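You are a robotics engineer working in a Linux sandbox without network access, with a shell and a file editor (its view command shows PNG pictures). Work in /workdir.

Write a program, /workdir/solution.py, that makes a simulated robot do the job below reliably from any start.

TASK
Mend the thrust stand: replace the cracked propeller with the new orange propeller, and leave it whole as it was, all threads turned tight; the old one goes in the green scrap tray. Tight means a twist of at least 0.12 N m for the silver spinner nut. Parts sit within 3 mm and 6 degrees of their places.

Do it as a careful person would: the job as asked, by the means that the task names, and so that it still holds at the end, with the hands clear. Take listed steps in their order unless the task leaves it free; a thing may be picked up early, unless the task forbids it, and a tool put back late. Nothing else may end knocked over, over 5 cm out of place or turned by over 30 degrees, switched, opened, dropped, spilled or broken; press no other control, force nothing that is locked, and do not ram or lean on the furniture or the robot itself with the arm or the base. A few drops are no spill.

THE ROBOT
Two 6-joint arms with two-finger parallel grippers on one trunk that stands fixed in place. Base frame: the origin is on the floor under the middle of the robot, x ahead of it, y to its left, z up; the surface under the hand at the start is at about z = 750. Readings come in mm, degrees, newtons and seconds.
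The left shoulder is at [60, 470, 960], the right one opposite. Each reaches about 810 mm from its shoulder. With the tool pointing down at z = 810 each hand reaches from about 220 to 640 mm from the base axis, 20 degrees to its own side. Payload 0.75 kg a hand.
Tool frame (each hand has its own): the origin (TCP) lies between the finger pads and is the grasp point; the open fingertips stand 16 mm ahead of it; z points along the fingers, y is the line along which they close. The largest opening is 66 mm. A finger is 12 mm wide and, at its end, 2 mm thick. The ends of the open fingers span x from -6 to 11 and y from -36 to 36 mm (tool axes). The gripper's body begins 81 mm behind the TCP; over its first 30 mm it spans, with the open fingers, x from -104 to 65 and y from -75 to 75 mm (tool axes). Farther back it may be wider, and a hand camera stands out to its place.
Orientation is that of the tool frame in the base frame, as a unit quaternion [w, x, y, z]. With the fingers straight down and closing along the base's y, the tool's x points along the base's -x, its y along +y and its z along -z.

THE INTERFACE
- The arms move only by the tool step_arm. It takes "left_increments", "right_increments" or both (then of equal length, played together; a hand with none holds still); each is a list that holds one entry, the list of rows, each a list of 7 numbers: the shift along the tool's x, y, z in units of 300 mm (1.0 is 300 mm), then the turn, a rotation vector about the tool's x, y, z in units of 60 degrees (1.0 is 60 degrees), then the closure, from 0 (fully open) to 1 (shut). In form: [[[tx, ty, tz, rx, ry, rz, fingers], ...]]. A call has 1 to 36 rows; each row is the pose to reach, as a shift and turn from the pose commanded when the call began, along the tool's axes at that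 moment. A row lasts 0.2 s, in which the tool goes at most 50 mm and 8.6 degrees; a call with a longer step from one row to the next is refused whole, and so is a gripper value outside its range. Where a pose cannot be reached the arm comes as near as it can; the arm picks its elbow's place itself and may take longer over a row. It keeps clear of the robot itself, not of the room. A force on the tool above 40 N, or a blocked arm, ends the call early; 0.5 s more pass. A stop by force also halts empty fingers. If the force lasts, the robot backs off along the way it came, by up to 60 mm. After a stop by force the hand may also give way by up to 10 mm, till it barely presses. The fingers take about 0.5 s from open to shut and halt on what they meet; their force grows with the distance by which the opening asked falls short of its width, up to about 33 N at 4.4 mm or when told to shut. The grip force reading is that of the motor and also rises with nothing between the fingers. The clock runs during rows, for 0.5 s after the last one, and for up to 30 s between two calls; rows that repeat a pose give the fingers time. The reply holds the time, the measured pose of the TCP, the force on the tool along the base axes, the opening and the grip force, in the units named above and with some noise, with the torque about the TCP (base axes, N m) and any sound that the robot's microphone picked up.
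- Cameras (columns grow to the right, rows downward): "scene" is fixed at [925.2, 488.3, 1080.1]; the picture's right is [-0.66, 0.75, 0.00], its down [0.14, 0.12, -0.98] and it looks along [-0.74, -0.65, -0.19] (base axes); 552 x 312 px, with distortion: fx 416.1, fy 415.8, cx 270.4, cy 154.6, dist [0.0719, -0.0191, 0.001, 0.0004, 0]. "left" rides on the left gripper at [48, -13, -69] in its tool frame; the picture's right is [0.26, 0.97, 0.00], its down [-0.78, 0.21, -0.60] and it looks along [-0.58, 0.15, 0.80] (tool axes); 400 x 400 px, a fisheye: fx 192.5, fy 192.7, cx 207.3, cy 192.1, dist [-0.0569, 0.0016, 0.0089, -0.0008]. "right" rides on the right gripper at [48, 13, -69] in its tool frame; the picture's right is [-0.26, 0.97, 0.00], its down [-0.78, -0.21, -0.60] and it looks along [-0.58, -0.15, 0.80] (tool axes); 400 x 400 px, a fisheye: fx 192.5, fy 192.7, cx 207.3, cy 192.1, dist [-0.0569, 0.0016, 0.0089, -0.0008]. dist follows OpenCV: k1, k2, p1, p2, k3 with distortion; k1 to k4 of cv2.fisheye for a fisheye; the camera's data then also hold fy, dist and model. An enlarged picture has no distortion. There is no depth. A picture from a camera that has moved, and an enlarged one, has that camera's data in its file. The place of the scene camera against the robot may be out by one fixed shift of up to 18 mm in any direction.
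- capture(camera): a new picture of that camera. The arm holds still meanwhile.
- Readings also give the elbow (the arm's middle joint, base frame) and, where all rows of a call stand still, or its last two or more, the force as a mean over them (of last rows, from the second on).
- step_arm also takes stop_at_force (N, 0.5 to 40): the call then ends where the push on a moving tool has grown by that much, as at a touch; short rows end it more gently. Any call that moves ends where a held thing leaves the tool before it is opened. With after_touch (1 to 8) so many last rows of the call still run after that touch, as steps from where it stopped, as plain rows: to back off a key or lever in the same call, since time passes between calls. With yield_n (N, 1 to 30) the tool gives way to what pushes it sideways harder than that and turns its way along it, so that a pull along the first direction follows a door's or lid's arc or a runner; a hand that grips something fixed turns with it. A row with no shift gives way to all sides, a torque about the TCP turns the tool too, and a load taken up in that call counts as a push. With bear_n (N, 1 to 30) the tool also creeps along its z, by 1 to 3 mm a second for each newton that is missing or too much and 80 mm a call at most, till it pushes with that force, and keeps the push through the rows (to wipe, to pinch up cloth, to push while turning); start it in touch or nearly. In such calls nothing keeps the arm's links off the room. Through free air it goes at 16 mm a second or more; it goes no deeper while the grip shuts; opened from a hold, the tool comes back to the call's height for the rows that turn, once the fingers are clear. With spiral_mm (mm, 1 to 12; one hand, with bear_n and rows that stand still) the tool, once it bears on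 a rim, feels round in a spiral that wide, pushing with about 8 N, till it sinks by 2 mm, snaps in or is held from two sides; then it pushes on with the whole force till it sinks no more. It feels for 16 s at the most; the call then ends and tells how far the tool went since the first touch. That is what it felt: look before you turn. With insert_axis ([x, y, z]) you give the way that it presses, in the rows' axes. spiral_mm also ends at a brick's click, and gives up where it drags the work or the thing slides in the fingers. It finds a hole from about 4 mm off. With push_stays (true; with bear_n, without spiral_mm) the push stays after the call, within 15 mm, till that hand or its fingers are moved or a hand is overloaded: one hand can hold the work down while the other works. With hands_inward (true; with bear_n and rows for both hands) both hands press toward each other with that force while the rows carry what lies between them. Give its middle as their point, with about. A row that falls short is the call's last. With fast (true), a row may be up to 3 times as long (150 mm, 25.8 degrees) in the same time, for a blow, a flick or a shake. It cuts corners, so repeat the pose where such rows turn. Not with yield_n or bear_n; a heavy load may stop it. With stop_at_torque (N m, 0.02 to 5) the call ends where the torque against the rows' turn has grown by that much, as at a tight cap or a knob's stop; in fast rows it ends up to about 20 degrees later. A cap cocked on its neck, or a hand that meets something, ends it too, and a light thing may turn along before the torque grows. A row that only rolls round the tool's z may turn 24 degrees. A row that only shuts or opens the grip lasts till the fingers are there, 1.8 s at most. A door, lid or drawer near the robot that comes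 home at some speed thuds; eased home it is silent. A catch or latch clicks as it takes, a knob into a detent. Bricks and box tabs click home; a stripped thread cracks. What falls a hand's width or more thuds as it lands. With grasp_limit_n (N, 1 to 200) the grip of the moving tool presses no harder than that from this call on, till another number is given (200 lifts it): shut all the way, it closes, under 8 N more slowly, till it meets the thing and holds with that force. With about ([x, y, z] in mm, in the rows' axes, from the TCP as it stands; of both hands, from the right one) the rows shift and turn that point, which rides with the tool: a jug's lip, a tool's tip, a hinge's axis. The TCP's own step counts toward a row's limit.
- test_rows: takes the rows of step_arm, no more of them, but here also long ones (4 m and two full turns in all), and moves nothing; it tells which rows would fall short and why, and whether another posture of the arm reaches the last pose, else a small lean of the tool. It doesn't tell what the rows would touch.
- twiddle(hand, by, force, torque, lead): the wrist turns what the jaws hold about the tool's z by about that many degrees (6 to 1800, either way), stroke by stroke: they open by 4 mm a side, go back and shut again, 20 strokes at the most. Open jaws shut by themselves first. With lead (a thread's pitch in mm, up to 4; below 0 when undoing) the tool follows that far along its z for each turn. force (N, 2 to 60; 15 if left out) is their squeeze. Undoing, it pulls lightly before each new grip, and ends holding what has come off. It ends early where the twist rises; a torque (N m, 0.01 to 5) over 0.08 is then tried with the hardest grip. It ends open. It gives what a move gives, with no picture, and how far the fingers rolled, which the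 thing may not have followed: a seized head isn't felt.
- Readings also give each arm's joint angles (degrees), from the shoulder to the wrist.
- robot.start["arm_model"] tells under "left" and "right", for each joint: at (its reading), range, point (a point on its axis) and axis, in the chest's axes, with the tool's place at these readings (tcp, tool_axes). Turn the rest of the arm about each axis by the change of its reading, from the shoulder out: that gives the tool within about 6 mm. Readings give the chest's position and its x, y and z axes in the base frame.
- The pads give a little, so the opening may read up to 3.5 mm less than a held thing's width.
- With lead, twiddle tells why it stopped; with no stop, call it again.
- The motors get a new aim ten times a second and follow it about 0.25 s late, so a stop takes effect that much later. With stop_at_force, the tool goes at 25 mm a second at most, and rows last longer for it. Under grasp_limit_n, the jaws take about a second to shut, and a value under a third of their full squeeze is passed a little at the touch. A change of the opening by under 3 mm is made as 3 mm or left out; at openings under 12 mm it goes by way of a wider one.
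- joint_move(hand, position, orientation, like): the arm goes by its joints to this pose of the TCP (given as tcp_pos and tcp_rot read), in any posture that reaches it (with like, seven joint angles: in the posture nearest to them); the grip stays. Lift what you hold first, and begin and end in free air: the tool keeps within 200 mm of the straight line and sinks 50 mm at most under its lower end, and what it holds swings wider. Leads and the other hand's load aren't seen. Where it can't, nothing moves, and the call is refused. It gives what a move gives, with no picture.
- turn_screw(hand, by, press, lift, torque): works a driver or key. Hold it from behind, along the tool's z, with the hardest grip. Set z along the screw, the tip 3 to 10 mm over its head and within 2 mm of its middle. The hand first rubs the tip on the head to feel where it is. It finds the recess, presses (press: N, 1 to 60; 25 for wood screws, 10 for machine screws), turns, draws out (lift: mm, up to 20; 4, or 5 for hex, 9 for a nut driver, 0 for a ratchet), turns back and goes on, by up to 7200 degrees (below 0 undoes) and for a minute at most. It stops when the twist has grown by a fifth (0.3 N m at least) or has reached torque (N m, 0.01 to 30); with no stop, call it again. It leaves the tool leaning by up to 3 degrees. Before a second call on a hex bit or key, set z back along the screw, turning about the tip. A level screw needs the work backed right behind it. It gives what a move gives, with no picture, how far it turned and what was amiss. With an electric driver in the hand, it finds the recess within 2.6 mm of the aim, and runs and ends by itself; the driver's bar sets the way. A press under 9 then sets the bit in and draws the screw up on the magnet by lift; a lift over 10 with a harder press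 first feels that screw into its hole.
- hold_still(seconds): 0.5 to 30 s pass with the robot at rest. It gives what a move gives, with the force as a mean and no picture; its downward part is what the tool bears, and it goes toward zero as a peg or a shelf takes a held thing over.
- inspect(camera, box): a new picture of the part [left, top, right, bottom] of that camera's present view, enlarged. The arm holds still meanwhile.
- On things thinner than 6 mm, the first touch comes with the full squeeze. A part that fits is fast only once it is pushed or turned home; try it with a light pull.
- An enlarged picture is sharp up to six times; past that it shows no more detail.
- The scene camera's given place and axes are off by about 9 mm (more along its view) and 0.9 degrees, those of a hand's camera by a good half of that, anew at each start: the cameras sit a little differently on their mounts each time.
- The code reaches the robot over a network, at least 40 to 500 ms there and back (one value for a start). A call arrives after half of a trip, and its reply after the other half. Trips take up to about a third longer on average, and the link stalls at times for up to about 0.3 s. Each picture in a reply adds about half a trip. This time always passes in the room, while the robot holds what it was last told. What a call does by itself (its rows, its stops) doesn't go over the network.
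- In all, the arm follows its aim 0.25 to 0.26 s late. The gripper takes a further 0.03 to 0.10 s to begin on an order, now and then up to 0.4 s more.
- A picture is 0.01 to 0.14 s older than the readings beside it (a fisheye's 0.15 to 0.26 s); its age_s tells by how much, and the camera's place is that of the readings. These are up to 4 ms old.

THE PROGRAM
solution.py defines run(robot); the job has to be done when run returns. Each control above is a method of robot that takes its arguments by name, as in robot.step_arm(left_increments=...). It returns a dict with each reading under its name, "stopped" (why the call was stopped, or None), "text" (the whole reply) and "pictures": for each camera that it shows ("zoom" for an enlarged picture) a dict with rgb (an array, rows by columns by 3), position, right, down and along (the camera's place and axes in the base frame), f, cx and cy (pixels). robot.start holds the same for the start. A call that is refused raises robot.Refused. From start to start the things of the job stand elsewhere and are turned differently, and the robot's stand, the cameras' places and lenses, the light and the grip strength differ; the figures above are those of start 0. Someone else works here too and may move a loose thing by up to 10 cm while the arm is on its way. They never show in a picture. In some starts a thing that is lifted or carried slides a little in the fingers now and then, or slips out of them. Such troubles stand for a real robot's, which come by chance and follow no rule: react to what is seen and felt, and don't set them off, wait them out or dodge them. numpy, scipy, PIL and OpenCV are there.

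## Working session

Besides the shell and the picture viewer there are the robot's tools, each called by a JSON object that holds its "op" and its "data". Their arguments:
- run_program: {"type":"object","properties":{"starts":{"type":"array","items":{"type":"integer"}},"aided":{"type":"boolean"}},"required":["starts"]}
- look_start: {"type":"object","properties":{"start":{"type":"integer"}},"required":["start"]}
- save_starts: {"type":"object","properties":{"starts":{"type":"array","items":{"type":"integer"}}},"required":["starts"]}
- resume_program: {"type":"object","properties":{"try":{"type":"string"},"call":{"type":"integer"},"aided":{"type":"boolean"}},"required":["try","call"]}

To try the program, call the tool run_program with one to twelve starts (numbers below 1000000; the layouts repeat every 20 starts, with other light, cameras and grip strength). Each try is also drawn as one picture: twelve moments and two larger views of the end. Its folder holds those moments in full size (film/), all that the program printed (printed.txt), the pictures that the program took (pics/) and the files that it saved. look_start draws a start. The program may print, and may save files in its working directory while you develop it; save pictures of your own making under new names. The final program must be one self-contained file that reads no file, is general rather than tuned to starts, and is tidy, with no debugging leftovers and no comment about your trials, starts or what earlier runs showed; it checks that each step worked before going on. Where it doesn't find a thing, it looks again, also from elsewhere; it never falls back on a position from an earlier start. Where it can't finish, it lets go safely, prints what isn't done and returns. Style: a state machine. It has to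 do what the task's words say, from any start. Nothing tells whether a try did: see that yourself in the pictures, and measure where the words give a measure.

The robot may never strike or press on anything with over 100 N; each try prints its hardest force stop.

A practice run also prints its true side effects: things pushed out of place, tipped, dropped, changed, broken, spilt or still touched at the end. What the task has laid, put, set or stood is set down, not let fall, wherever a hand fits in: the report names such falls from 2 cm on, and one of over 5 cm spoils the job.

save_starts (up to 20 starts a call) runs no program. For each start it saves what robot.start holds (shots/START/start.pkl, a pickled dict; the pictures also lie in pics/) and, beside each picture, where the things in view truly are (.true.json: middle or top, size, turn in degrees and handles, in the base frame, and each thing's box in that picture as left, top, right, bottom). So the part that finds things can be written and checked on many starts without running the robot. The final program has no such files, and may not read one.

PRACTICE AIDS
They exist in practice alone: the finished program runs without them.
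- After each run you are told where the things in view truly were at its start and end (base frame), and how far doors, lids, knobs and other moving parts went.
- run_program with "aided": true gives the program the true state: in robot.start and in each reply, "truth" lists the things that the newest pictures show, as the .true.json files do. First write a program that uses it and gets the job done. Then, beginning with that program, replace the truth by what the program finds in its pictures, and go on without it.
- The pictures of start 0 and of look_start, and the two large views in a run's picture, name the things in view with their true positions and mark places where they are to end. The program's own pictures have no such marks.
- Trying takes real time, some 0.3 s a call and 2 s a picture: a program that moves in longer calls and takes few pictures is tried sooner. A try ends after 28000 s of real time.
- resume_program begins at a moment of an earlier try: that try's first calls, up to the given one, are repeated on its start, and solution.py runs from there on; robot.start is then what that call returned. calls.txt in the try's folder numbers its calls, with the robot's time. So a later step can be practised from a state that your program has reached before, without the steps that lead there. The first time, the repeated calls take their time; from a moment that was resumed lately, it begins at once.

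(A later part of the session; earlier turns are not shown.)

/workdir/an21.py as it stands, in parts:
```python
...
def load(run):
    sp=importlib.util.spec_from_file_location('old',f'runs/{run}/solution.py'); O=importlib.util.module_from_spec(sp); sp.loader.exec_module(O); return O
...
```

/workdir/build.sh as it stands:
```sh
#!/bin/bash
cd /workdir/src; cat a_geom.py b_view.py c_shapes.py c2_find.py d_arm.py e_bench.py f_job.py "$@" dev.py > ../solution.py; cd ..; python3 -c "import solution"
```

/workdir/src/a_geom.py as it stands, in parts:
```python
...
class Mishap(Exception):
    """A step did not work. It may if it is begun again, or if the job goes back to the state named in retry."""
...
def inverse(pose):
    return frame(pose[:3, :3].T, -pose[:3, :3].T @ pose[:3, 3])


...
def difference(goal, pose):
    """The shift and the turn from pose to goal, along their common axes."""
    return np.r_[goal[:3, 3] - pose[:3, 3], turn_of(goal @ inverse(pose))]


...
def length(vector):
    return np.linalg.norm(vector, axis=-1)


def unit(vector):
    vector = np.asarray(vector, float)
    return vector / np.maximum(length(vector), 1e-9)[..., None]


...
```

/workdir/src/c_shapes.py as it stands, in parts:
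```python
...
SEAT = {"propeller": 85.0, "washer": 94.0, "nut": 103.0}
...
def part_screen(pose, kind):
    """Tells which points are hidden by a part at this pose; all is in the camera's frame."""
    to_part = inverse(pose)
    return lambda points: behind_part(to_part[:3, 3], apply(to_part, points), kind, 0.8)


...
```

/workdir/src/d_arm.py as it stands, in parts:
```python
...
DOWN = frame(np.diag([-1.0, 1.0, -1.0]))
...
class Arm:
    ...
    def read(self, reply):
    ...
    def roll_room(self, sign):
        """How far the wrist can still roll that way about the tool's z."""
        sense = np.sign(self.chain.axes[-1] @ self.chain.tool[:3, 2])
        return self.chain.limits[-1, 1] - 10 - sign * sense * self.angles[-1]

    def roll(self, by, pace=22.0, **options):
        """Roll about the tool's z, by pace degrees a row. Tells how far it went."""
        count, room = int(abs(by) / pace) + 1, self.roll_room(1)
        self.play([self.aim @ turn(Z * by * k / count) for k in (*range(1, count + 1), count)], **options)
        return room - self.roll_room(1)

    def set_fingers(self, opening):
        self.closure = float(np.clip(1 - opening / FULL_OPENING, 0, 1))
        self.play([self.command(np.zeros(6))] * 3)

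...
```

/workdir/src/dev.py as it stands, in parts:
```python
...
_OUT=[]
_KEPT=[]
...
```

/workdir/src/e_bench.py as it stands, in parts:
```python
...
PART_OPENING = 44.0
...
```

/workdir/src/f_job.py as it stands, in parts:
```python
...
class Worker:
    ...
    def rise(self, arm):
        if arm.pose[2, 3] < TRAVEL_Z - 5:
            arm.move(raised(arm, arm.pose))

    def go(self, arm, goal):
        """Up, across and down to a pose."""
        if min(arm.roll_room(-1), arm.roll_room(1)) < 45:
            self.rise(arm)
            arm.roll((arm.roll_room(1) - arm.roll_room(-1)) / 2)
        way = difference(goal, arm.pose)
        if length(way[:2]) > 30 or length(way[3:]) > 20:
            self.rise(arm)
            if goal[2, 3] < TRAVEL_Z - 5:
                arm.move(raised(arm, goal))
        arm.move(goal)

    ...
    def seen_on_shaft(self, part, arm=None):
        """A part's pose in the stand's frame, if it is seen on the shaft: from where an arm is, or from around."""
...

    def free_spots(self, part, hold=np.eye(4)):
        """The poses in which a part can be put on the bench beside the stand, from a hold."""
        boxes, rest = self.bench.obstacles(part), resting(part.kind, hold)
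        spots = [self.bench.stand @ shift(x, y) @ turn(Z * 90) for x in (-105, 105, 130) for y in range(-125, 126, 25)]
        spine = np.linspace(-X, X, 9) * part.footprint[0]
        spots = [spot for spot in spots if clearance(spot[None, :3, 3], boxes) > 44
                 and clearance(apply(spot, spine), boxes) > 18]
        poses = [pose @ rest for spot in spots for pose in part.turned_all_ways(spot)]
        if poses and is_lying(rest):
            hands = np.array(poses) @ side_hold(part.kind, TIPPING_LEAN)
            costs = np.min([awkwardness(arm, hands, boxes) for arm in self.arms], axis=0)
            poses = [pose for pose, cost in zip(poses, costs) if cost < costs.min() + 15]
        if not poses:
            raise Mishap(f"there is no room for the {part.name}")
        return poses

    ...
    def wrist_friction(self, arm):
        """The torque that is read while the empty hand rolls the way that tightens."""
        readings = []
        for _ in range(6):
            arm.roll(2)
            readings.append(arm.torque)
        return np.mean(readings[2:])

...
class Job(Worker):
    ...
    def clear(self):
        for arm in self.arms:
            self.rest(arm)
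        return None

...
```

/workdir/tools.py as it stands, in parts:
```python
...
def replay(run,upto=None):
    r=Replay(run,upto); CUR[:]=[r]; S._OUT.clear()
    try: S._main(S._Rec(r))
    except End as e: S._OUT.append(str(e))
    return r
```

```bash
            raise Mishap(f"there is no room for the {part.name}")
        return poses

    # Handling a part

    def take(self, part, choice):
        """Grip a part with the arm and the hold that were chosen, and lift it. Gives the arm, if the part came up."""
        if choice is None:
            raise Mishap(f"no hand can move the {part.name}")
        bench, (arm, hold), on_stand = self.bench, choice, part.place == "stand"
        arm.set_fingers(PART_OPENING)
        self.travel(arm, shift(z=45) @ bench.pose_of(part) @ hold)
        for radius in (20, 6):
            if on_stand:
                self.watch_stand(arm)
            elif bench.see_part(arm, part, radius) is None:
                raise Mishap(f"the {part.name} is not where it was")
            arm.move(bench.pose_of(part) @ hold, pace=12.0)
        arm.settle(bench.pose_of(part) @ hold)
        arm.set_fingers(0)
        if not arm.grips(part.kind):
            raise Mishap(f"the fingers missed the {part.name}")
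        was, low = (part.place, part.pose), arm.pose
        arm.gripped = inverse(arm.pose) @ bench.pose_of(part)
        arm.held, part.place, part.pose = part, "hand", arm.gripped
        self.check_held(arm)
        if arm.slide(SHAFT_TOP + 8 - self.on_stand(arm)[2, 3] if on_stand else 15, 3.0, 12.0):
            if not on_stand or bench.see_stand(arm) and self.on_stand(arm)[2, 3] > SHAFT_TOP + 1:
                return arm
        arm.slide(arm.miss(low)[2] - 3)
        self.let_go(arm, *was)
        return None

    def fetch(self, part, goals):
        """Get a part upright into a hand that can bring it to one of the goals. Gives the arm, if the part came up."""
        if part.place == "hand":
            return self.holder()
        if part.place != "stand":
            self.find_part(part)
            if is_lying(part.pose):
                self.stand_up(part)
        holds = [[top_hold(part.kind, bearing, lean) for bearing in part.yaws] for lean in LEANS]
        choice = self.plan(part, holds, goals)
        if choice is None and part.place == "bench":
            self.park(self.take(part, self.plan(part, holds, self.free_spots(part))))
            choice = self.plan(part, holds, goals)
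        return self.take(part, choice)

    def stand_up(self, part):
        """Take a lying part with the hand leaning one way, and put it down with the hand leaning the other.

        If the hand can't lean as the part lies, it first lays the part down another way.
        """
        tipping = side_hold(part.kind, TIPPING_LEAN)
        choice = self.plan(part, [[tipping]], self.free_spots(part, tipping))
        if choice is None:
            holds = [[side_hold(part.kind, lean, roll) for lean in leans for roll in (0, 180)]
                     for leans in ((0,), (-10, 10), (-20, 20))]
            self.park(self.take(part, self.plan(part, holds, self.free_spots(part, holds[0][0]))))
            choice = self.plan(part, [[tipping]], self.free_spots(part, tipping))
        self.park(self.take(part, choice))

    def let_go(self, arm, place, pose):
        part = arm.held
        arm.set_fingers(2 * RADIUS[part.kind] + 15)
        arm.held, part.place, part.pose = None, place, pose

    def put_down(self, arm, place, goal):
        """Lower the held part till it bears on the bench or the tray's floor, and let go."""
        part = arm.held
        arm.move(shift(z=35) @ goal @ inverse(part.pose), pace=20.0)
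        self.bench.see_held(arm)
        hand = goal @ inverse(part.pose)
        arm.move(shift(z=12) @ hand, pace=10.0)
        if arm.slide(-26) or arm.miss(hand)[2] < -10:
            raise Mishap(f"the {part.name} does not come down on the {place}")
        self.let_go(arm, place, level(arm.pose @ part.pose, goal[2, 3]))
        arm.move(shift(z=35) @ arm.pose, pace=12.0)
        if self.bench.see_part(arm, part, 10) is None:
            self.find_part(part)

    def park(self, arm):
        """Put the held part on a spot of the bench that is seen to be free."""
        if arm is None:
            raise Mishap("a part can't be lifted")
        part = arm.held
        for _ in range(6):
            goal = self.best_goal(arm, self.free_spots(part, inverse(part.pose)))
            spot = level_point(goal[:3, 3])
            self.travel(arm, shift(z=110) @ goal @ inverse(part.pose))
            busy = clutter(arm.look(box_corners(shift(*spot), (30, 30), 0), 2), spot)
            note("clutter", busy, spot - self.bench.stand[:3, 3])
            if busy < 0.3:
                return self.put_down(arm, "bench", goal)
            self.bench.cluttered.append(spot)
        raise Mishap(f"there is no room for the {part.name}")

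    def set_aside(self, part):
        """Take a part off the stand and park it. Tells whether it came off."""
        if part.place in ("stand", "hand"):
            arm = self.fetch(part, self.free_spots(part))
            if arm is None:
                return False
            self.park(arm)
        else:
            self.find_part(part)
        return True

    def feel_for_shaft(self, arm, yaw):
        """Lower the held part onto the shaft's tip, at the likeliest place not yet ruled out, till it goes over it."""
        bench, part = self.bench, arm.held

        def over_tip(gap, offset=(0, 0)):
            return bench.stand @ shift(*offset, SHAFT_TOP + gap) @ turn(Z * yaw) @ inverse(part.pose)

        offsets = grid(2.4, 0.3)
        odds = np.exp(-length(offsets) ** 2)
        hits = np.exp(-length(offsets[:, None] - offsets) ** 2 / 2)
        self.travel(arm, over_tip(38))
        self.watch_stand(arm)
        self.check_held(arm)
        for _ in range(14):
            offset = offsets[np.argmax(hits @ odds)]
            arm.move(over_tip(5, offset), pace=10.0)
            self.watch_stand(arm)
            self.check_held(arm)
            arm.settle(over_tip(0, offset), 0.4, 1.5, hover=3.5)
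            arm.slide(SHAFT_TOP - 6 - self.on_stand(arm)[2, 3], 2.0, 7.0, swing=True)
            reached = self.on_stand(arm)[:3, 3]
            note("PECK", part.name, offset, "reached", reached, turn_of(self.on_stand(arm)))
            if reached[2] < SHAFT_TOP - 1.6 and length(reached[:2]) < 2.5:
                return
            odds *= 0.1 + ramp(length(offsets - reached[:2]), 0.6, 1.4)
            arm.slide(SHAFT_TOP + 5 - reached[2], 3.0)
        raise Mishap(f"the {part.name} does not go over the shaft")

    def sits_right(self, part, seen, seat):
        askew = abs(wrapped(heading(seen[:3, 0]) - heading(seat[:3, 0]), 180))
        return abs(seen[2, 3] - seat[2, 3]) < 3 and (askew < 4 or part.kind != "propeller")

    def mount(self, part):
        """Put a part over the shaft, lower it as far as it goes, and see that it sits there."""
        bench, seat, arm = self.bench, self.loosely_seated(part), None
        if part.place != "stand":
            arm = self.fetch(part, part.turned_all_ways(bench.stand @ seat))
            if arm is None:
                raise Mishap(f"the {part.name} can't be lifted")
            pose = inverse(bench.stand) @ self.best_goal(arm, part.turned_all_ways(bench.stand @ seat))
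            self.feel_for_shaft(arm, heading(pose[:3, 0]))
            arm.slide(seat[2, 3] - 6 - self.on_stand(arm)[2, 3], force=7.0)
            note("SEAT", untwist(self.on_stand(arm)))
            self.let_go(arm, "stand", pose)
        seen = self.seen_on_shaft(part, arm)
        if seen is None:
            part.place, part.pose = "bench", bench.stand
            raise Mishap(f"the {part.name} is not on the shaft")
        if not self.sits_right(part, seen, seat):
            part.pose = level(seen, max(seen[2, 3], seat[2, 3]))
            self.set_aside(part)
            raise Mishap(f"the {part.name} did not sit right")

    # Turning the nut

    def nut_hold(self, bearing):
        """The hand's pose that grips the nut on the stand, with the camera toward a bearing."""
        return shift(*self.bench.pose_of(self.bench.nut)[:3, 3]) @ top_hold("nut", bearing)

    def straddle_nut(self):
        """Bring the open fingers of the nearer arm down on both sides of the nut."""
        arm = self.nearest_arm(self.bench.stand[:3, 3])
        bearing = arm.shoulder_bearing(self.bench.stand[:3, 3])
        arm.set_fingers(PART_OPENING)
        self.travel(arm, shift(z=36) @ self.nut_hold(bearing))
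        self.watch_stand(arm)
        arm.move(self.nut_hold(bearing), pace=12.0)
        return arm

    def grip_nut(self, arm, sign):
        """Open the fingers, wind the wrist back for a stroke this way, and shut them on the nut's middle."""
        arm.set_fingers(PART_OPENING)
        arm.roll(-sign * arm.roll_room(-sign))
        self.watch_stand(arm)
        arm.settle(self.nut_hold(heading(arm.pose[:3, 0])))
        arm.set_fingers(0)
        if not arm.grips("nut"):
            raise Mishap("the fingers missed the nut")

    def turn_nut(self, arm, by, **options):
        """Turn the gripped nut, and keep count of its height. Tells how far it turned."""
        nut, turned = self.bench.nut, arm.roll(by, **options)
        nut.pose = shift(z=np.clip(nut.pose[2, 3] - turned / 360 * PITCH, SEAT["nut"], SEAT["nut"] + THREAD_LENGTH))
        note("  turn", by, turned, "torque", arm.torque, arm.force, arm.opening, nut.pose[2, 3])
        if not arm.grips("nut"):
            raise Mishap("the fingers slid off the nut")
        return turned

    def wrist_friction(self, arm):
        """The torque that is read while the empty hand rolls the way that tightens."""
        readings = []
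        for _ in range(6):
            arm.roll(2)
            readings.append(arm.torque)
        return np.mean(readings[2:])

    def pull_tight(self, arm, friction):
        """Turn on in small steps till the nut takes the twist wanted. Gives the twist that it took last."""
        twists = [0.0, 0.0]
        for _ in range(20):
            self.turn_nut(arm, 2)
            twists.append(friction - arm.torque)
            if np.mean(twists[-2:]) > TWIST_WANTED or np.sum(np.greater(twists, TWIST_ENOUGH)) >= 12:
                break
        note("TWISTS", friction, np.array(twists))
        return np.mean(twists[-2:])

    # After a mishap

    def free_hand(self, arm):
        """Stop pushing, let go of what isn't carried, and rise. Gives the part that left the fingers, if one did."""
        arm.relax()
        part, lost = arm.held, None
        if part:
            pose = self.on_stand(arm)
            if not arm.grips(part.kind) or length(pose[:2, 3]) < 4 and pose[2, 3] < SHAFT_TOP - 1.6:
                self.let_go(arm, "bench", shift(*level_point((arm.pose @ part.pose)[:3, 3])))
                lost = part
        elif arm.opening < PART_OPENING - 12:
            arm.set_fingers(PART_OPENING)
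        self.rise(arm)
        return lost

    def check_shaft_for(self, part):
        """See whether a part that left the fingers over the stand has come down on the shaft."""
        loose = part.pose
        if length(loose[:2, 3] - self.bench.stand[:2, 3]) < 15:
            part.place, part.pose = "stand", self.loosely_seated(part)
            if self.seen_on_shaft(part) is None:
                part.place, part.pose = "bench", loose


# ---------------------------------------------------------------- the job

STEPS = {"survey": "find the stand, the tray and the new propeller",
         "unscrew": "undo the spinner nut",
         "park_nut": "take the nut off",
         "park_washer": "take the washer off",
         "scrap": "lay the cracked propeller in the tray",
         "fit_propeller": "fit the new propeller",
         "fit_washer": "fit the washer",
         "fit_nut": "fit the nut",
         "tighten": "turn the nut tight",
         "inspect": "check the finished work",
         "clear": "clear the hands"}
MISHAPS_ALLOWED = 14


class Job(Worker):
    """The state machine. Each state is a method that gives the name of the next."""

    def __init__(self, robot):
        super().__init__(robot)
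        self.troubles = (Mishap, robot.Refused)
        self.failed = []
        self.lost = None
        self.tight = False

    def work(self):
        state = "survey"
        while state:
            note("=====", state)
            try:
                state = getattr(self, state)()
            except self.troubles as trouble:
                print(f"{state}: {trouble}")
                note("MISHAP", state, trouble)
                self.failed.append(getattr(trouble, "retry", None) or (state if state in STEPS else self.failed[-1]))
                state = "recover" if len(self.failed) <= MISHAPS_ALLOWED else "give_up"

    def survey(self):
        bench = self.bench
        middle = np.array([400, 0, BENCH_Z])
        for arm in self.arms:
            arm.set_fingers(FULL_OPENING)
            if not arm.calibrate():
                self.travel(arm, viewpoint(arm, middle + Y * 150 * arm.outward, 200 + 10 * len(self.failed)))
                if not arm.calibrate():
                    raise Mishap(f"the {arm.side} camera does not make out its fingers")

        def on_plate(arm, blades):
            plate = match(arm.look(), "stand", level_point(blades[:3, 3]), 25)
            return None if plate is None else (plate, level(inverse(plate) @ blades, SEAT["propeller"]))

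        bench.stand, blades = self.seek("stand", "propeller", middle + Z * SEAT["propeller"], 300, on_plate,
                                        distance=330)
        bench.old.pose = seated("propeller") @ turn(Z * heading(blades[:3, 0]))
        arm = self.nearest_arm(bench.stand[:3, 3])
        self.orient(arm)
        bench.old.pose = self.blades = inverse(bench.stand) @ along_blades(arm.look(), bench.pose_of(bench.old))
        note("BLADES", untwist(self.blades))
        self.orient(self.other(arm))
        middle, bench.far = bench.stand[:3, 3], bench.stand[0, 3] + 200
        bench.tray = self.seek("tray", "tray", middle, 400)
        bench.new.pose = shift(*middle)
        self.find_part(bench.new, 400)
        return "unscrew"

    def unscrew(self):
        self.tight = False
        arm = self.straddle_nut()
        left = 360 * ((SEAT["nut"] + THREAD_LENGTH - self.bench.nut.pose[2, 3]) / PITCH + 0.5)
        while left > 5:
            self.grip_nut(arm, -1)
            left += self.turn_nut(arm, -min(left, arm.roll_room(-1)))
        arm.set_fingers(PART_OPENING)
        return "park_nut"

    def park_nut(self):
        if not self.set_aside(self.bench.nut):
            self.bench.nut.pose = shift(z=-2 * PITCH) @ self.bench.nut.pose
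            raise Mishap("the nut does not come off", "unscrew")
        return "park_washer"

    def park_washer(self):
        if not self.set_aside(self.bench.washer):
            raise Mishap("the washer does not come off")
        return "scrap"

    def scrapped(self):
        """Whether the cracked propeller is seen to lie in the tray."""
        bench = self.bench
        self.find_part(bench.old)
        self.find_tray()
        note("IN TRAY", untwist(inverse(bench.tray) @ bench.old.pose))
        return lies_in_tray(bench.tray, bench.old.pose)

    def scrap(self):
        bench, part = self.bench, self.bench.old
        if part.place in ("stand", "hand") or not self.scrapped():
            arm = self.fetch(part, part.turned_all_ways(bench.tray @ shift(z=TRAY_FLOOR)))
            if arm is None:
                raise Mishap("the cracked propeller can't be lifted")
            self.find_tray()
            goal = self.best_goal(arm, part.turned_all_ways(bench.tray @ shift(z=TRAY_FLOOR)))
            self.travel(arm, shift(z=80) @ goal @ inverse(part.pose))
            self.put_down(arm, "tray", goal)
            if not self.scrapped():
                raise Mishap("the cracked propeller does not lie in the tray")
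        return "clear" if self.tight else "fit_propeller"

    def fit_propeller(self):
        self.mount(self.bench.new)
        return "fit_washer"

    def fit_washer(self):
        self.mount(self.bench.washer)
        return "fit_nut"

    def fit_nut(self):
        self.mount(self.bench.nut)
        return "tighten"

    def tighten(self):
        nut, arm = self.bench.nut, self.straddle_nut()
        friction, turned = self.wrist_friction(arm), 0
        while not self.tight:
            if turned > 360 * (THREAD_LENGTH / PITCH + 2.5):
                raise Mishap("the nut does not get tight", "unscrew")
            self.grip_nut(arm, 1)
            if nut.pose[2, 3] > SEAT["nut"] + THREAD_LENGTH - PITCH:
                arm.steer(arm.turns_to(shift(z=-2.5) @ arm.pose), free=False)
            stroke = arm.roll_room(1) - 42
            went = self.turn_nut(arm, stroke, pace=9.0, stop_at_torque=0.1)
            turned += max(went, 30)
            if went < stroke - 5 or friction - arm.torque > 0.1:
                self.tight = self.pull_tight(arm, friction) > TWIST_ENOUGH
        note("TURNED", turned)
        arm.relax()
        arm.set_fingers(PART_OPENING)
        return "inspect"

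    def inspect(self):
        bench = self.bench
        arm = self.nearest_arm(bench.stand[:3, 3])
        nut = self.seen_on_shaft(bench.nut, arm if len(self.failed) == 0 else None)
        if nut is None or nut[2, 3] > SEAT["nut"] + 2.8:
            raise Mishap("the nut is not down on its seat", "unscrew")
        self.orient(arm)
        blades = inverse(bench.stand) @ along_blades(arm.look(), bench.pose_of(bench.new))
        note("BLADES", untwist(blades))
        if not self.sits_right(bench.new, blades, self.blades):
            raise Mishap("the new propeller has turned", "unscrew")
        return "scrap"

    def clear(self):
        for arm in self.arms:
            self.rest(arm)
        return None

    def recover(self):
        """Free the hands, find the stand afresh, and go back to the step that failed."""
        for arm in self.arms:
            self.lost = self.free_hand(arm) or self.lost
        if self.failed[-1] != "survey":
            for arm in self.arms:
                if not arm.held:
                    self.orient(arm)
            arm = self.holder()
            if arm and (self.failed[-2:] == [self.failed[-1]] * 2 or not self.bench.see_held(arm)
                        or lean_of(-inverse(arm.held.pose)[:3, 2]) > 45):
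                self.park(arm)
                self.orient(arm)
            if self.lost:
                self.check_shaft_for(self.lost)
                self.lost = None
        return self.failed[-1]

    def give_up(self):
        """Put down what is held, clear the hands, and tell what is left to do."""
        for arm in self.arms:
            with suppress(*self.troubles):
                self.free_hand(arm)
                if arm.held:
                    self.park(arm)
            with suppress(*self.troubles):
                if arm.held:
                    arm.slide(BENCH_Z - arm.pose[2, 3], 4.0)
                    arm.set_fingers(PART_OPENING)
                self.rest(arm)
        states = list(STEPS)
        print("Not done:", "; ".join(STEPS[state] for state in states[states.index(self.failed[-1]):-1]))
        return None


def run(robot):
    Job(robot).work()
E
python3 - <<'E'
p='/workdir/src/a_geom.py'; s=open(p).read()
s=s.replace('''import cv2
''','''from collections import namedtuple
from contextlib import suppress

import cv2
''',1)
s=s.replace('''    """A step did not work, but may if it is begun again."""
''','''    """A step did not work. It may if it is begun again, or if the job goes back to the state named in retry."""

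    def __init__(self, what, retry=None):
        super().__init__(what)
        self.retry = retry
''')
open(p,'w').write(s)
p='/workdir/src/c2_find.py'; s=open(p).read()
old=s[s.index("# For each kind of thing"):s.index("def match(")]
s=s.replace(old,'''# For each kind of thing: its colour, its plan (how far a point lies outside it), its radius,
# the height at which that plan lies, and the score from which a match counts.
Look = namedtuple("Look", "colour plan size height needed")
LOOKS = {"stand": Look(slatiness, box_plan(PLATE_HALF), 85, PLATE_TOP, 0.15),
         "tray": Look(greenness, box_plan(TRAY_HALF), 115, TRAY_RIM - 2, 0.3),
         "propeller": Look(orangeness, blades_plan, BLADE_SPAN, 4.5, 0.25),
         "washer": Look(blueness, disc_plan(11), 11, 7, 0.1),
         "nut": Look(roughness, disc_plan(12), 12, 12, 0.15)}


''')
s=s.replace("in which a thing best fits the picture, and its score.","in which a thing best fits the picture, if it does.")
s=s.replace("best[1])\n    return best\n","best[1])\n    return best[0]\n")
open(p,'w').write(s)
E
./build.sh && python3 -m pyflakes solution.py 2>&1 | head; wc -l solution.py
```

```text
python3.13: No module named pyflakes
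1814 solution.py
```

```bash
cd /workdir && python3 - <<'E'
p='/workdir/src/f_job.py'; s=open(p).read()
s=s.replace("def free_spots(self, part, hold=np.eye(4)):","def free_spots(self, part, hold=DOWN):")
s=s.replace('''        if min(arm.roll_room(-1), arm.roll_room(1)) < 45:
            self.rise(arm)
            arm.roll((arm.roll_room(1) - arm.roll_room(-1)) / 2)
        way = difference(goal, arm.pose)
        if length(way[:2]) > 30 or length(way[3:]) > 20:
            self.rise(arm)
''','''        way = difference(goal, arm.pose)
        if length(way[:2]) > 30 or length(way[3:]) > 20:
            self.rise(arm)
            if length(way[3:]) > min(arm.roll_room(-1), arm.roll_room(1)):
                arm.roll((arm.roll_room(1) - arm.roll_room(-1)) / 2)
''')
s=s.replace('''        arm.set_fingers(PART_OPENING)
        return "inspect"
''','''        arm.set_fingers(PART_OPENING)
        seen = self.seen_on_shaft(nut, arm)
        if seen is None or seen[2, 3] > SEAT["nut"] + 2.8:
            raise Mishap("the nut is not down on its seat", "unscrew")
        return "inspect"
''')
s=s.replace('''        nut = self.seen_on_shaft(bench.nut, arm if len(self.failed) == 0 else None)
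        if nut is None or nut[2, 3] > SEAT["nut"] + 2.8:
            raise Mishap("the nut is not down on its seat", "unscrew")
''','')
s=s.replace('''        friction, turned = self.wrist_friction(arm), 0
        while not self.tight:''','''        friction, turned, self.tight = self.wrist_friction(arm), 0, False
        while not self.tight:''')
open(p,'w').write(s)
E
./build.sh; cat > v.sh <<'E'
#!/bin/bash
# brief view of a run's notes
grep -v "    #\|settle\|slide\|T#\|^see_stand\|^match\|^fit_part\|  turn\|^held\|^GOAL" runs/$1/notes.txt | cut -c1-${2:-130}
E
```

```text
(no output)
```

{"op": "run_program", "data": {"starts": [12,13,7], "aided": true}}

```text
start 12: the program ran to its end; ended at 997 s after 713 calls; force stops 0; side effects: none; picture: runs/022_start12/film.png
truly, at the start (base frame, mm): new orange propeller middle [379.0, 113.0, 772.0], turned -13.0 degrees; blue thrust washer middle [425.0, -70.0, 848.0], turned -90.0 degrees; silver spinner nut middle [425.0, -70.0, 867.0], turned -90.0 degrees; cracked propeller middle [425.0, -70.0, 839.0], turned -90.0 degrees; green scrap tray top [384.0, -209.0, 754.0], turned -90.0 degrees; propeller peg middle [379.0, 113.0, 763.0], turned -103.0 degrees; red propeller nut middle [686.0, -280.0, 947.0], turned -90.0 degrees; motor bell middle [686.0, -280.0, 925.0], turned to 0.0 degrees (shut 0.0, open 360.0); roll stick middle [395.0, 302.0, 816.0], turned to -0.0 degrees (shut -25.0, open 25.0); green scrap tray middle [384.0, -209.0, 761.0], turned -90.0 degrees; thrust stand middle [425.0, -70.0, 806.0], turned -90.0 degrees; transmitter power button middle [395.0, 350.0, 792.0], slid to -0.0 (shut 0.0, open 2.0); radio transmitter middle [418.0, 350.0, 771.0], turned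 -90.0 degrees; throttle stick middle [383.0, 398.0, 813.0], turned to -25.0 degrees (shut -25.0, open 25.0); long-nose pliers middle [695.0, -305.0, 759.0], turned -85.0 degrees; pliers handle middle [712.0, -289.0, 759.0], turned to -0.0 degrees (shut 0.0, open 35.0)
truly, at the end (base frame, mm): new orange propeller middle [425.0, -70.0, 839.0], turned -91.0 degrees; blue thrust washer middle [425.0, -70.0, 848.0], turned -90.0 degrees; silver spinner nut middle [425.0, -70.0, 867.0], turned 156.0 degrees; cracked propeller middle [383.0, -209.0, 758.0], turned 179.0 degrees; green scrap tray top [384.0, -209.0, 754.0], turned -90.0 degrees; throttle stick middle [383.0, 398.0, 813.0], turned to -25.0 degrees (shut -25.0, open 25.0); roll stick middle [395.0, 302.0, 816.0], turned to -0.0 degrees (shut -25.0, open 25.0); radio transmitter middle [418.0, 350.0, 771.0], turned -90.0 degrees; green scrap tray middle [384.0, -209.0, 761.0], turned -90.0 degrees; propeller peg middle [380.0, 110.0, 763.0], turned -103.0 degrees; thrust stand middle [425.0, -70.0, 806.0], turned -90.0 degrees; red propeller nut middle [686.0, -280.0, 947.0], turned -90.0 degrees; motor bell middle [686.0, -280.0, 925.0], turned to 0.0 degrees (shut 0.0, open 360.0); bench scale middle [650.0, 420.0, 761.0], turned -90.0 degrees; scale pan middle [674.0, 420.0, 778.0], slid to 0.1 (shut -1.0, open 4.0); long-nose pliers middle [695.0, -305.0, 759.0], turned -85.0 degrees
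truly, parts that move: motor bell turns from 0 (shut) to 360 (open) degrees: 0 at the start, 0 to 0 on the way, 0 at the end; roll stick turns from -25 (shut) to 25 (open) degrees: -0 at the start, -0 to -0 on the way, -0 at the end; transmitter power button slides from 0 (shut) to 2 (open) mm: -0 at the start, -0 to -0 on the way, -0 at the end; throttle stick turns from -25 (shut) to 25 (open) degrees: -25 at the start, -25 to -25 on the way, -25 at the end; pliers handle turns from 0 (shut) to 35 (open) degrees: -0 at the start, -0 to -0 on the way, -0 at the end; arming switch turns from -25 (shut) to 25 (open) degrees: -25 at the start, -25 to -25 on the way, -25 at the end; tare button slides from 0 (shut) to 2 (open) mm: -0 at the start, -0 to -0 on the way, -0 at the end; scale power button slides from 0 (shut) to 2 (open) mm: -0 at the start, -0 to -0 on the way, -0 at the end
fit_propeller: the stand is not where it was
fit_nut: the right hand does not come to rest in its place
fit_nut: the spinner nut is not seen in the fingers

start 13: the program ran to its end; ended at 690 s after 476 calls; force stops 0; side effects: none; picture: runs/022_start13/film.png
truly, at the start (base frame, mm): new orange propeller middle [494.0, 318.0, 772.0], turned 20.0 degrees; blue thrust washer middle [425.0, 130.0, 848.0], turned -90.0 degrees; silver spinner nut middle [425.0, 130.0, 867.0], turned -90.0 degrees; cracked propeller middle [425.0, 130.0, 839.0], turned -90.0 degrees; green scrap tray top [472.0, -34.0, 754.0], turned -102.0 degrees; green scrap tray middle [472.0, -34.0, 761.0], turned -102.0 degrees; thrust stand middle [425.0, 130.0, 806.0], turned -90.0 degrees; red propeller nut middle [686.0, -79.0, 947.0], turned -90.0 degrees; motor bell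 middle [686.0, -79.0, 925.0], turned to 0.0 degrees (shut 0.0, open 360.0); roll stick middle [395.0, 502.0, 816.0], turned to -0.0 degrees (shut -25.0, open 25.0); propeller peg middle [494.0, 318.0, 763.0], turned -70.0 degrees; long-nose pliers middle [695.0, -105.0, 759.0], turned -85.0 degrees; transmitter power button middle [395.0, 550.0, 792.0], slid to -0.0 (shut 0.0, open 2.0); radio transmitter middle [417.0, 550.0, 771.0], turned -90.0 degrees; pliers handle middle [712.0, -89.0, 759.0], turned to -0.0 degrees (shut 0.0, open 35.0); throttle stick middle [383.0, 598.0, 813.0], turned to -25.0 degrees (shut -25.0, open 25.0)
truly, at the end (base frame, mm): new orange propeller middle [425.0, 130.0, 839.0], turned -90.0 degrees; blue thrust washer middle [425.0, 130.0, 848.0], turned -99.0 degrees; silver spinner nut middle [425.0, 130.0, 867.0], turned 128.0 degrees; cracked propeller middle [479.0, -35.0, 758.0], turned -12.0 degrees; green scrap tray top [473.0, -35.0, 754.0], turned -102.0 degrees; roll stick middle [395.0, 502.0, 816.0], turned to -0.0 degrees (shut -25.0, open 25.0); transmitter power button middle [395.0, 550.0, 792.0], slid to -0.0 (shut 0.0, open 2.0); radio transmitter middle [417.0, 550.0, 771.0], turned -90.0 degrees; throttle stick middle [383.0, 598.0, 813.0], turned to -25.0 degrees (shut -25.0, open 25.0); propeller peg middle [492.0, 319.0, 763.0], turned -70.0 degrees; thrust stand middle [425.0, 130.0, 806.0], turned -90.0 degrees; red propeller nut middle [686.0, -420.0, 947.0], turned -90.0 degrees; motor bell middle [686.0, -420.0, 925.0], turned to 0.0 degrees (shut 0.0, open 360.0); five-wire signal lead middle [657.0, -456.0, 757.0], turned -90.0 degrees; spare radio receiver middle [670.0, -394.0, 763.0], turned -63.0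 degrees; green scrap tray middle [473.0, -35.0, 761.0], turned -102.0 degrees
truly, parts that move: motor bell turns from 0 (shut) to 360 (open) degrees: 0 at the start, 0 to 0 on the way, 0 at the end; roll stick turns from -25 (shut) to 25 (open) degrees: -0 at the start, -0 to -0 on the way, -0 at the end; transmitter power button slides from 0 (shut) to 2 (open) mm: -0 at the start, -0 to -0 on the way, -0 at the end; pliers handle turns from 0 (shut) to 35 (open) degrees: -0 at the start, -0 to -0 on the way, -0 at the end; throttle stick turns from -25 (shut) to 25 (open) degrees: -25 at the start, -25 to -25 on the way, -25 at the end; motor bell turns from 0 (shut) to 360 (open) degrees: 0 at the start, 0 to 0 on the way, 0 at the end; motor bell turns from 0 (shut) to 360 (open) degrees: 0 at the start, 0 to 0 on the way, 0 at the end; tare button slides from 0 (shut) to 2 (open) mm: -0 at the start, -0 to -0 on the way, -0 at the end

start 7: the program ran to its end; ended at 743 s after 509 calls; force stops 0; side effects: none; picture: runs/022_start7/film.png
truly, at the start (base frame, mm): new orange propeller middle [327.0, 176.0, 772.0], turned 24.0 degrees; blue thrust washer middle [325.0, 30.0, 848.0], turned -90.0 degrees; silver spinner nut middle [325.0, 30.0, 867.0], turned -90.0 degrees; cracked propeller middle [325.0, 30.0, 839.0], turned -90.0 degrees; green scrap tray top [346.0, -190.0, 754.0], turned -89.0 degrees; propeller peg middle [327.0, 176.0, 763.0], turned -66.0 degrees; thrust stand middle [325.0, 30.0, 806.0], turned -90.0 degrees; green scrap tray middle [346.0, -190.0, 761.0], turned -89.0 degrees; red propeller nut middle [586.0, -179.0, 947.0], turned -90.0 degrees; motor bell middle [586.0, -179.0, 925.0], turned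 to 0.0 degrees (shut 0.0, open 360.0); roll stick middle [295.0, 402.0, 816.0], turned to -0.0 degrees (shut -25.0, open 25.0); long-nose pliers middle [595.0, -205.0, 759.0], turned -85.0 degrees; pliers handle middle [612.0, -189.0, 759.0], turned to -0.0 degrees (shut 0.0, open 35.0); transmitter power button middle [295.0, 450.0, 792.0], slid to -0.0 (shut 0.0, open 2.0); radio transmitter middle [317.0, 450.0, 771.0], turned -90.0 degrees; blue spudger middle [652.0, -143.0, 757.0], turned -106.0 degrees
truly, at the end (base frame, mm): new orange propeller middle [325.0, 30.0, 839.0], turned -91.0 degrees; blue thrust washer middle [325.0, 30.0, 848.0], turned -89.0 degrees; silver spinner nut middle [325.0, 30.0, 867.0], turned 143.0 degrees; cracked propeller middle [345.0, -185.0, 758.0], turned -179.0 degrees; green scrap tray top [346.0, -190.0, 754.0], turned -89.0 degrees; roll stick middle [295.0, 402.0, 816.0], turned to -0.0 degrees (shut -25.0, open 25.0); radio transmitter middle [317.0, 450.0, 771.0], turned -90.0 degrees; green scrap tray middle [346.0, -190.0, 761.0], turned -89.0 degrees; propeller peg middle [327.0, 175.0, 763.0], turned -66.0 degrees; red propeller nut middle [586.0, -520.0, 947.0], turned -90.0 degrees; motor bell middle [586.0, -520.0, 925.0], turned to 0.0 degrees (shut 0.0, open 360.0); red propeller nut middle [586.0, -179.0, 947.0], turned -90.0 degrees; motor bell middle [586.0, -179.0, 925.0], turned to 0.0 degrees (shut 0.0, open 360.0); spare radio receiver middle [570.0, -494.0, 763.0], turned -63.0 degrees; thrust stand middle [325.0, 30.0, 806.0], turned -90.0 degrees; long-nose pliers middle [595.0, -205.0, 759.0], turned -85.0 degrees
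truly, parts that move: motor bell turns from 0 (shut) to 360 (open) degrees: 0 at the start, 0 to 0 on the way, 0 at the end; roll stick turns from -25 (shut) to 25 (open) degrees: -0 at the start, -0 to -0 on the way, -0 at the end; pliers handle turns from 0 (shut) to 35 (open) degrees: -0 at the start, -0 to -0 on the way, -0 at the end; transmitter power button slides from 0 (shut) to 2 (open) mm: -0 at the start, -0 to -0 on the way, -0 at the end; throttle stick turns from -25 (shut) to 25 (open) degrees: -25 at the start, -25 to -25 on the way, -25 at the end; arming switch turns from -25 (shut) to 25 (open) degrees: -25 at the start, -25 to -25 on the way, -25 at the end; tare button slides from 0 (shut) to 2 (open) mm: -0 at the start, -0 to -0 on the way, -0 at the end; motor bell turns from 0 (shut) to 360 (open) degrees: 0 at the start, 0 to 0 on the way, 0 at the end
```

```bash
cd /workdir && ./v.sh 022_start12 150; ./v.sh 022_start13 110 | grep -v =====;  ./v.sh 022_start7 110 | grep -v =====
```

```text
===== survey
calibrate left 0.97 70 [-1.09 -5.04  6.12  0.1  -0.31 -0.14]
calibrate right 1.00 72 [ 1.42  2.87  0.65 -0.4  -0.24 -0.06]
BLADES [ 0.    0.   85.    0.    0.   89.76]
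FOUND new propeller [439.65   5.08 745.47   0.     0.    88.02]
===== unscrew
===== park_nut
PLAN spinner nut 42.11 ('right', 5, -90)
clutter 0.15 [-99.92 129.1    0.  ]
===== park_washer
PLAN thrust washer 47.58 ('right', 0, -90)
clutter 0.07 [ 125.07 -129.93    0.  ]
===== scrap
PLAN cracked propeller 77.07 ('right', 0, 180)
FOUND cracked propeller [ 379.9  -213.42  754.      0.      0.     -3.76]
IN TRAY [ 0.59  2.07  4.    0.    0.   -0.76]
===== fit_propeller
FOUND new propeller [382.39 111.89 768.     0.     0.   -11.  ]
PLAN new propeller 137.78 ('left', 30, 180)
MISHAP fit_propeller the stand is not where it was
===== recover
===== fit_propeller
PECK new propeller [0. 0.] reached [  0.14  -0.3  104.6 ] [  0.24  -0.33 -90.05]
SEAT [  0.1   -0.14  86.15   0.33  -0.11 -90.3 ]
ON SHAFT new propeller [  0.19   0.17  85.27   0.56  -0.09 -90.68]
===== fit_washer
FOUND thrust washer [ 548.84 -203.47  750.      0.      0.     -2.1 ]
PLAN thrust washer 40.35 ('right', 0, -90)
PECK thrust washer [0. 0.] reached [ -0.61   0.04 105.89] [-0.97  0.91 -0.12]
SEAT [ 0.06  0.68 97.49 -1.05  0.99 -0.1 ]
ON SHAFT thrust washer [-0.02  0.04 93.98 -0.29 -0.09 -0.24]
===== fit_nut
FOUND spinner nut [333.92  62.9  750.     0.     0.   -32.58]
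PLAN spinner nut 51.52 ('right', 5, -90)
PECK spinner nut [0. 0.] reached [  2.71   2.34 111.77] [ 0.25 -1.32  0.12]
PECK spinner nut [0. 0.] reached [  3.49   2.48 111.88] [ 0.04 -1.26  0.12]
MISHAP fit_nut the right hand does not come to rest in its place
===== recover
===== fit_nut
MISHAP fit_nut the spinner nut is not seen in the fingers
===== recover
clutter 0.16 [-110.29  120.36    0.  ]
===== fit_nut
FOUND spinner nut [323.29  51.95 750.     0.     0.   -27.31]
PLAN spinner nut 41.59 ('right', 5, -90)
PECK spinner nut [0. 0.] reached [ -0.2   -0.04 108.16] [-1.    0.41 -0.  ]
SEAT [ -0.2   -0.02 108.11  -0.67   0.1   -0.09]
ON SHAFT spinner nut [ -0.27   0.01 108.48   0.27  -0.1   -0.24]
===== tighten
!#687 stopped in row 19 (right hand): the torque grew by the amount asked; the commanded pose is now the measured one ['stopped in row 19 (right hand)
TWISTS -0.07 [0.   0.   0.2  0.24 0.22 0.26 0.15 0.22 0.31 0.41]
TURNED 2170.34
ON SHAFT spinner nut [ -0.3   -0.02 103.66  -0.04   0.03   0.  ]
===== inspect
BLADES [  0.     0.    85.    -0.    -0.   -90.41]
===== scrap
FOUND cracked propeller [ 379.53 -213.41  754.      0.      0.     -3.65]
IN TRAY [ 0.38 -0.94  4.    0.    0.   -0.65]
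===== clear
calibrate left 1.00 72 [ 3.55 -2.02 -7.03 -0.21 -0.17 -0.27]
calibrate right 1.00 72 [-3.97 -5.56  0.13 -0.22 -0.23 -0.  ]
BLADES [  0.     0.    85.     0.     0.   -89.91]
FOUND new propeller [496.47 323.42 768.     0.     0.    24.13]
PLAN spinner nut 39.75 ('left', 0, 90)
clutter 0.03 [125.99  59.39   0.  ]
PLAN thrust washer 41.58 ('left', 0, 90)
clutter 0.09 [-113.99  116.86    0.  ]
PLAN cracked propeller 123.42 ('left', 30, 180)
FOUND cracked propeller [477.95 -34.85 754.     0.     0.    -8.37]
IN TRAY [ 6.12  1.09  4.    0.    0.   -2.37]
FOUND new propeller [498.82 322.31 768.     0.     0.    22.95]
PLAN new propeller 88.46 ('left', 0, 180)
PECK new propeller [0. 0.] reached [ -0.32   0.23 105.65] [ -0.56   0.79 -89.56]
SEAT [  0.05  -0.49  85.87  -0.44   0.54 -89.59]
ON SHAFT new propeller [  0.25  -0.08  85.52   0.32   0.13 -88.32]
FOUND thrust washer [310.06 245.9  750.     0.     0.   -10.91]
PLAN thrust washer 40.94 ('left', 0, 90)
PECK thrust washer [0. 0.] reached [ -0.63   0.63 104.87] [ 0.64  0.54 -0.05]
SEAT [ 0.01 -0.12 94.5   0.39  0.31  0.03]
ON SHAFT thrust washer [ 0.1  -0.06 94.14 -0.02 -0.22  0.09]
FOUND spinner nut [551.   186.5  750.     0.     0.     4.33]
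PLAN spinner nut 39.93 ('left', 0, 90)
PECK spinner nut [0. 0.] reached [  1.6   -1.86 111.8 ] [-0.33  0.02  0.07]
PECK spinner nut [0. 0.] reached [  0.03  -1.45 106.02] [0.95 1.89 0.22]
SEAT [ -0.    -1.52 106.     1.03   1.97   0.13]
ON SHAFT spinner nut [ -0.35   0.72 108.37   0.48   0.14   0.09]
!#448 stopped in row 22 (left hand): the torque grew by the amount asked; the commanded pose is now the measur
TWISTS -0.06 [0.   0.   0.19 0.23 0.24 0.18 0.23 0.27 0.31]
TURNED 2195.91
ON SHAFT spinner nut [ -0.03   0.34 103.88   0.19  -0.22   0.  ]
BLADES [  0.   0.  85.  -0.  -0. -90.]
FOUND cracked propeller [478.62 -35.06 754.     0.     0.    -8.11]
IN TRAY [ 6.81  0.95  4.    0.    0.   -2.11]
calibrate left 1.00 72 [-3.47  0.83  1.52 -0.   -0.02 -0.4 ]
calibrate right 1.00 72 [-3.37 -0.36  3.23 -0.02 -0.27 -0.38]
BLADES [ 0.   0.  85.   0.   0.  89.7]
FOUND new propeller [334.78 180.3  768.     0.     0.    21.4 ]
PLAN spinner nut 37.23 ('left', 0, 90)
clutter 0.04 [110.99 119.71   0.  ]
PLAN thrust washer 41.27 ('left', 0, 90)
clutter 0.07 [131.08  18.5    0.  ]
PLAN cracked propeller 82.33 ('right', 5, 180)
FOUND cracked propeller [ 349.3  -190.68  754.      0.      0.     -2.79]
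IN TRAY [-0.69  5.56  4.    0.    0.    0.21]
FOUND new propeller [334.17 180.03 768.     0.     0.    21.17]
PLAN new propeller 90.14 ('left', 0, 180)
PECK new propeller [0. 0.] reached [  0.17  -0.12 103.07] [  0.12   1.48 -90.04]
SEAT [ -0.06  -0.33  86.17   0.05   1.34 -89.97]
ON SHAFT new propeller [  0.06   0.24  85.54  -0.04   0.16 -91.52]
FOUND thrust washer [462.64  52.58 750.     0.     0.    -2.71]
PLAN thrust washer 41.86 ('left', 0, 90)
PECK thrust washer [0. 0.] reached [ -0.11  -2.3  111.75] [-0.81  0.73  0.17]
PECK thrust washer [0. 0.] reached [ -0.56   0.54 105.37] [0.22 1.19 0.2 ]
SEAT [-0.25  0.68 94.23  0.09  0.84  0.07]
ON SHAFT thrust washer [ 0.03  0.29 94.64  0.38  0.02 -0.3 ]
FOUND spinner nut [442.83 154.84 750.     0.     0.    12.17]
PLAN spinner nut 37.36 ('left', 0, 90)
PECK spinner nut [0. 0.] reached [ -0.    -0.56 108.47] [-0.05  0.67  0.38]
SEAT [ -0.24  -0.21 108.99  -0.13   0.75   0.47]
ON SHAFT spinner nut [ -0.13   0.38 108.61   0.3    0.17  -0.3 ]
!#481 stopped in row 18 (left hand): the torque grew by the amount asked; the commanded pose is now the measur
TWISTS -0.05 [0.   0.   0.19 0.16 0.22 0.27 0.24 0.22 0.21 0.35]
TURNED 2163.42
ON SHAFT spinner nut [  0.    -0.09 103.9   -0.29   0.04  -0.  ]
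BLADES [  0.     0.    85.    -0.    -0.   -90.65]
FOUND cracked propeller [ 349.71 -190.56  754.      0.      0.     -2.84]
IN TRAY [-0.29  5.71  4.    0.    0.    0.16]
```

```bash
cd /workdir && cat > keep.py <<'E'
# collect the inputs of fit_part from replays
from tools import *
import sys
for run in sys.argv[1:]:
    S._KEPT.clear(); r=replay(run); out=[]
    for at,(view,kind,poses,radius,tilt),scr in S._KEPT:
        call=[l for l in S._OUT[:at] if l.startswith('    #')][-1].split()[0][1:]
        out.append(dict(run=run,call=int(call),view=view,kind=kind,poses=poses,radius=radius,tilt=tilt,screens=scr,line=S._OUT[at]))
    for o in out:
        sc=[]
        for f in o['screens']:
            c=dict(zip(f.__code__.co_freevars,[x.cell_contents for x in f.__closure__])); sc.append(c)
        o['screens']=sc
    for o in out: o['view'].screens=[]
    pickle.dump(out,open(f'tmp/keep_{run}.pkl','wb')); print(run,len(out),S._OUT[-1][:60])
E
cat >> tools.py <<'E'
def _screen(c):
    if 'hulls' in c:
        def screen(points):
            flat = points[:, :2] / np.maximum(points[:, 2:], 1e-3); hidden = np.zeros(len(points), bool)
            for hull in c['hulls']:
                inward = unit(np.roll(hull, -1, 0) - hull)[:, ::-1] * (-1, 1)
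                hidden |= (((flat[:, None] - hull) * inward).sum(-1) > -0.008).all(1)
            return hidden
        return screen
    return part_screen(inverse(c['to_part']),c['kind'])
def kept(pattern='*'):
    out=[]
    for f in sorted(glob.glob(f'tmp/keep_{pattern}.pkl')):
        for o in pickle.load(open(f,'rb')):
            o['view'].screens=[_screen(c) for c in o['screens']]; out.append(o)
    return out
E
(python3 keep.py 022_start12 & python3 keep.py 022_start13 022_start7; wait) | grep -v "^fit_"; sed -n '/===== fit_nut/,/===== tighten/p' runs/022_start12/notes.txt | grep -v "slide\|^match" | cut -c1-130 | head -90 | tail -75
```

```text
022_start12 53 ===== clear
022_start13 37 ===== clear
022_start7 37 ===== clear
held [ 0.63  0.09 20.06] slid [-1.18  1.53  1.05 -0.02  0.44  0.  ]
    T#430 nut:(328, 67, 766, 131, 0)
    T#431 nut:(328, 67, 770, 131, 0)
    T#432 nut:(328, 67, 773, 131, 0)
    T#433 nut:(328, 67, 775, 131, 0)
    T#434 nut:(328, 67, 778, 131, 0)
    T#435 nut:(328, 67, 781, 131, 0)
GOAL 34.23
    T#436 nut:(328, 67, 923, 131, 1)
    T#437 nut:(423, -75, 903, 160, 0)
    #438 inspect right
see_stand right False 0.92 195 tilt [0.04 0.17] z 749.44 moved [-0.21 -0.37  0.1 ]
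    #439 inspect right
fit_part nut 1 0.91 81 [-0.03  0.06 -0.17 -0.08  0.64  0.  ]
held [ 0.58  0.12 20.24] slid [-1.21  1.59  0.88 -0.08  0.64  0.  ]
    T#440 nut:(423, -70, 881, 161, 1)
    #441 inspect right
see_stand right False 0.88 166 tilt [ 0.05 -0.03] z 749.81 moved [ 0.13  0.31 -0.08]
    #442 inspect right
fit_part nut 1 0.92 82 [-0.04  0.03  0.09  0.11  0.65  0.  ]
held [ 0.55  0.16 20.15] slid [-1.26  1.62  0.97  0.11  0.65  0.  ]
  settle [ 2.22 -0.3  -6.6  -0.13  0.11 -0.39] 3.01 3.10
    T#443 nut:(425, -71, 878, 161, 1)
  settle [ 0.56  0.62 -3.36  0.12  0.68 -0.46] 1.42 -0.14
    T#444 nut:(425, -71, 875, 161, 1)
  settle [ 0.72  1.16 -0.48 -0.04  0.84 -0.47] 1.47 -3.02
    T#445 nut:(425, -68, 881, 161, 2)
  settle [-0.27 -1.92 -6.69 -1.16  1.34 -0.36] 1.26 3.19
    T#446 nut:(422, -71, 877, 161, 0)
  settle [ 3.13  0.95 -2.08  0.11  0.02 -0.24] 3.59 -1.42
    T#447 nut:(423, -71, 877, 161, 0)
  settle [ 2.63  0.35 -2.18  0.11  0.02 -0.24] 2.95 -1.32
    T#448 nut:(426, -70, 878, 161, 1)
  settle [-0.78 -0.13 -2.99 -0.04  0.84 -0.37] 0.48 -0.51
  settle [-0.78 -0.13 -2.99 -0.04  0.84 -0.37] 0.48 -0.51
  settle [-0.78 -0.23 -3.19 -0.04  0.84 -0.37] 0.43 -0.31
    T#451 nut:(425, -70, 878, 161, 1)
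  settle [ 0.27 -0.52 -3.47 -0.05  0.67 -0.21] 0.68 -0.03
    T#452 nut:(426, -69, 878, 161, 1)
  settle [-0.69 -0.96 -3.51 -0.12  0.92 -0.37] 0.61 0.01
    T#453 nut:(426, -70, 878, 161, 1)
  settle [-1.02  0.21 -3.61  0.12  1.   -0.36] 0.88 0.11
  settle [-0.48 -0.33 -3.69 -0.04  0.84 -0.37] 0.12 0.19
    T#455 nut:(426, -70, 877, 161, 1)
    T#456 nut:(426, -70, 876, 161, 1)
    T#457 nut:(426, -69, 875, 161, 1)
    T#458 nut:(427, -69, 875, 161, 1)
    T#459 nut:(427, -68, 875, 161, 2)
    T#460 nut:(428, -68, 875, 161, 2)
PECK spinner nut [0. 0.] reached [  2.71   2.34 111.77] [ 0.25 -1.32  0.12]
    T#462 nut:(429, -68, 882, 161, 2)
    T#463 nut:(425, -70, 880, 160, 1)
    #464 inspect right
see_stand right False 0.90 169 tilt [-0.05  0.09] z 749.97 moved [-0.04  0.01 -0.  ]
    #465 inspect right
fit_part nut 1 0.90 80 [ 0.02 -0.01 -0.    0.01  0.64 -0.  ]
held [ 0.56  0.15 20.15] slid [-1.24  1.61  0.97  0.01  0.64 -0.  ]
  settle [ 0.62 -0.47 -5.42 -0.08  0.03 -0.07] 1.26 1.92
    T#466 nut:(425, -69, 879, 160, 1)
  settle [ 0.1  -0.9  -4.63 -0.16  0.12 -0.07] 0.73 1.13
    T#467 nut:(426, -70, 879, 160, 1)
  settle [-0.67 -0.49 -4.66 -0.08  0.36 -0.06] 0.14 1.16
    T#468 nut:(426, -70, 878, 160, 1)
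    T#469 nut:(427, -69, 877, 160, 1)
    T#470 nut:(427, -69, 875, 160, 1)
    T#471 nut:(428, -68, 875, 160, 1)
    T#473 nut:(429, -67, 875, 160, 1)
    T#474 nut:(429, -68, 875, 160, 1)
PECK spinner nut [0. 0.] reached [  3.49   2.48 111.88] [ 0.04 -1.26  0.12]
    T#475 nut:(430, -67, 882, 161, 2)
    T#476 nut:(426, -69, 882, 160, 1)
    #477 inspect right
see_stand right False 0.90 171 tilt [ 0.03 -0.07] z 750.24 moved [-0.16  0.32 -0.02]
    #478 inspect right
fit_part nut 1 0.91 81 [-0.01  0.02 -0.    0.01  0.68  0.  ]
```

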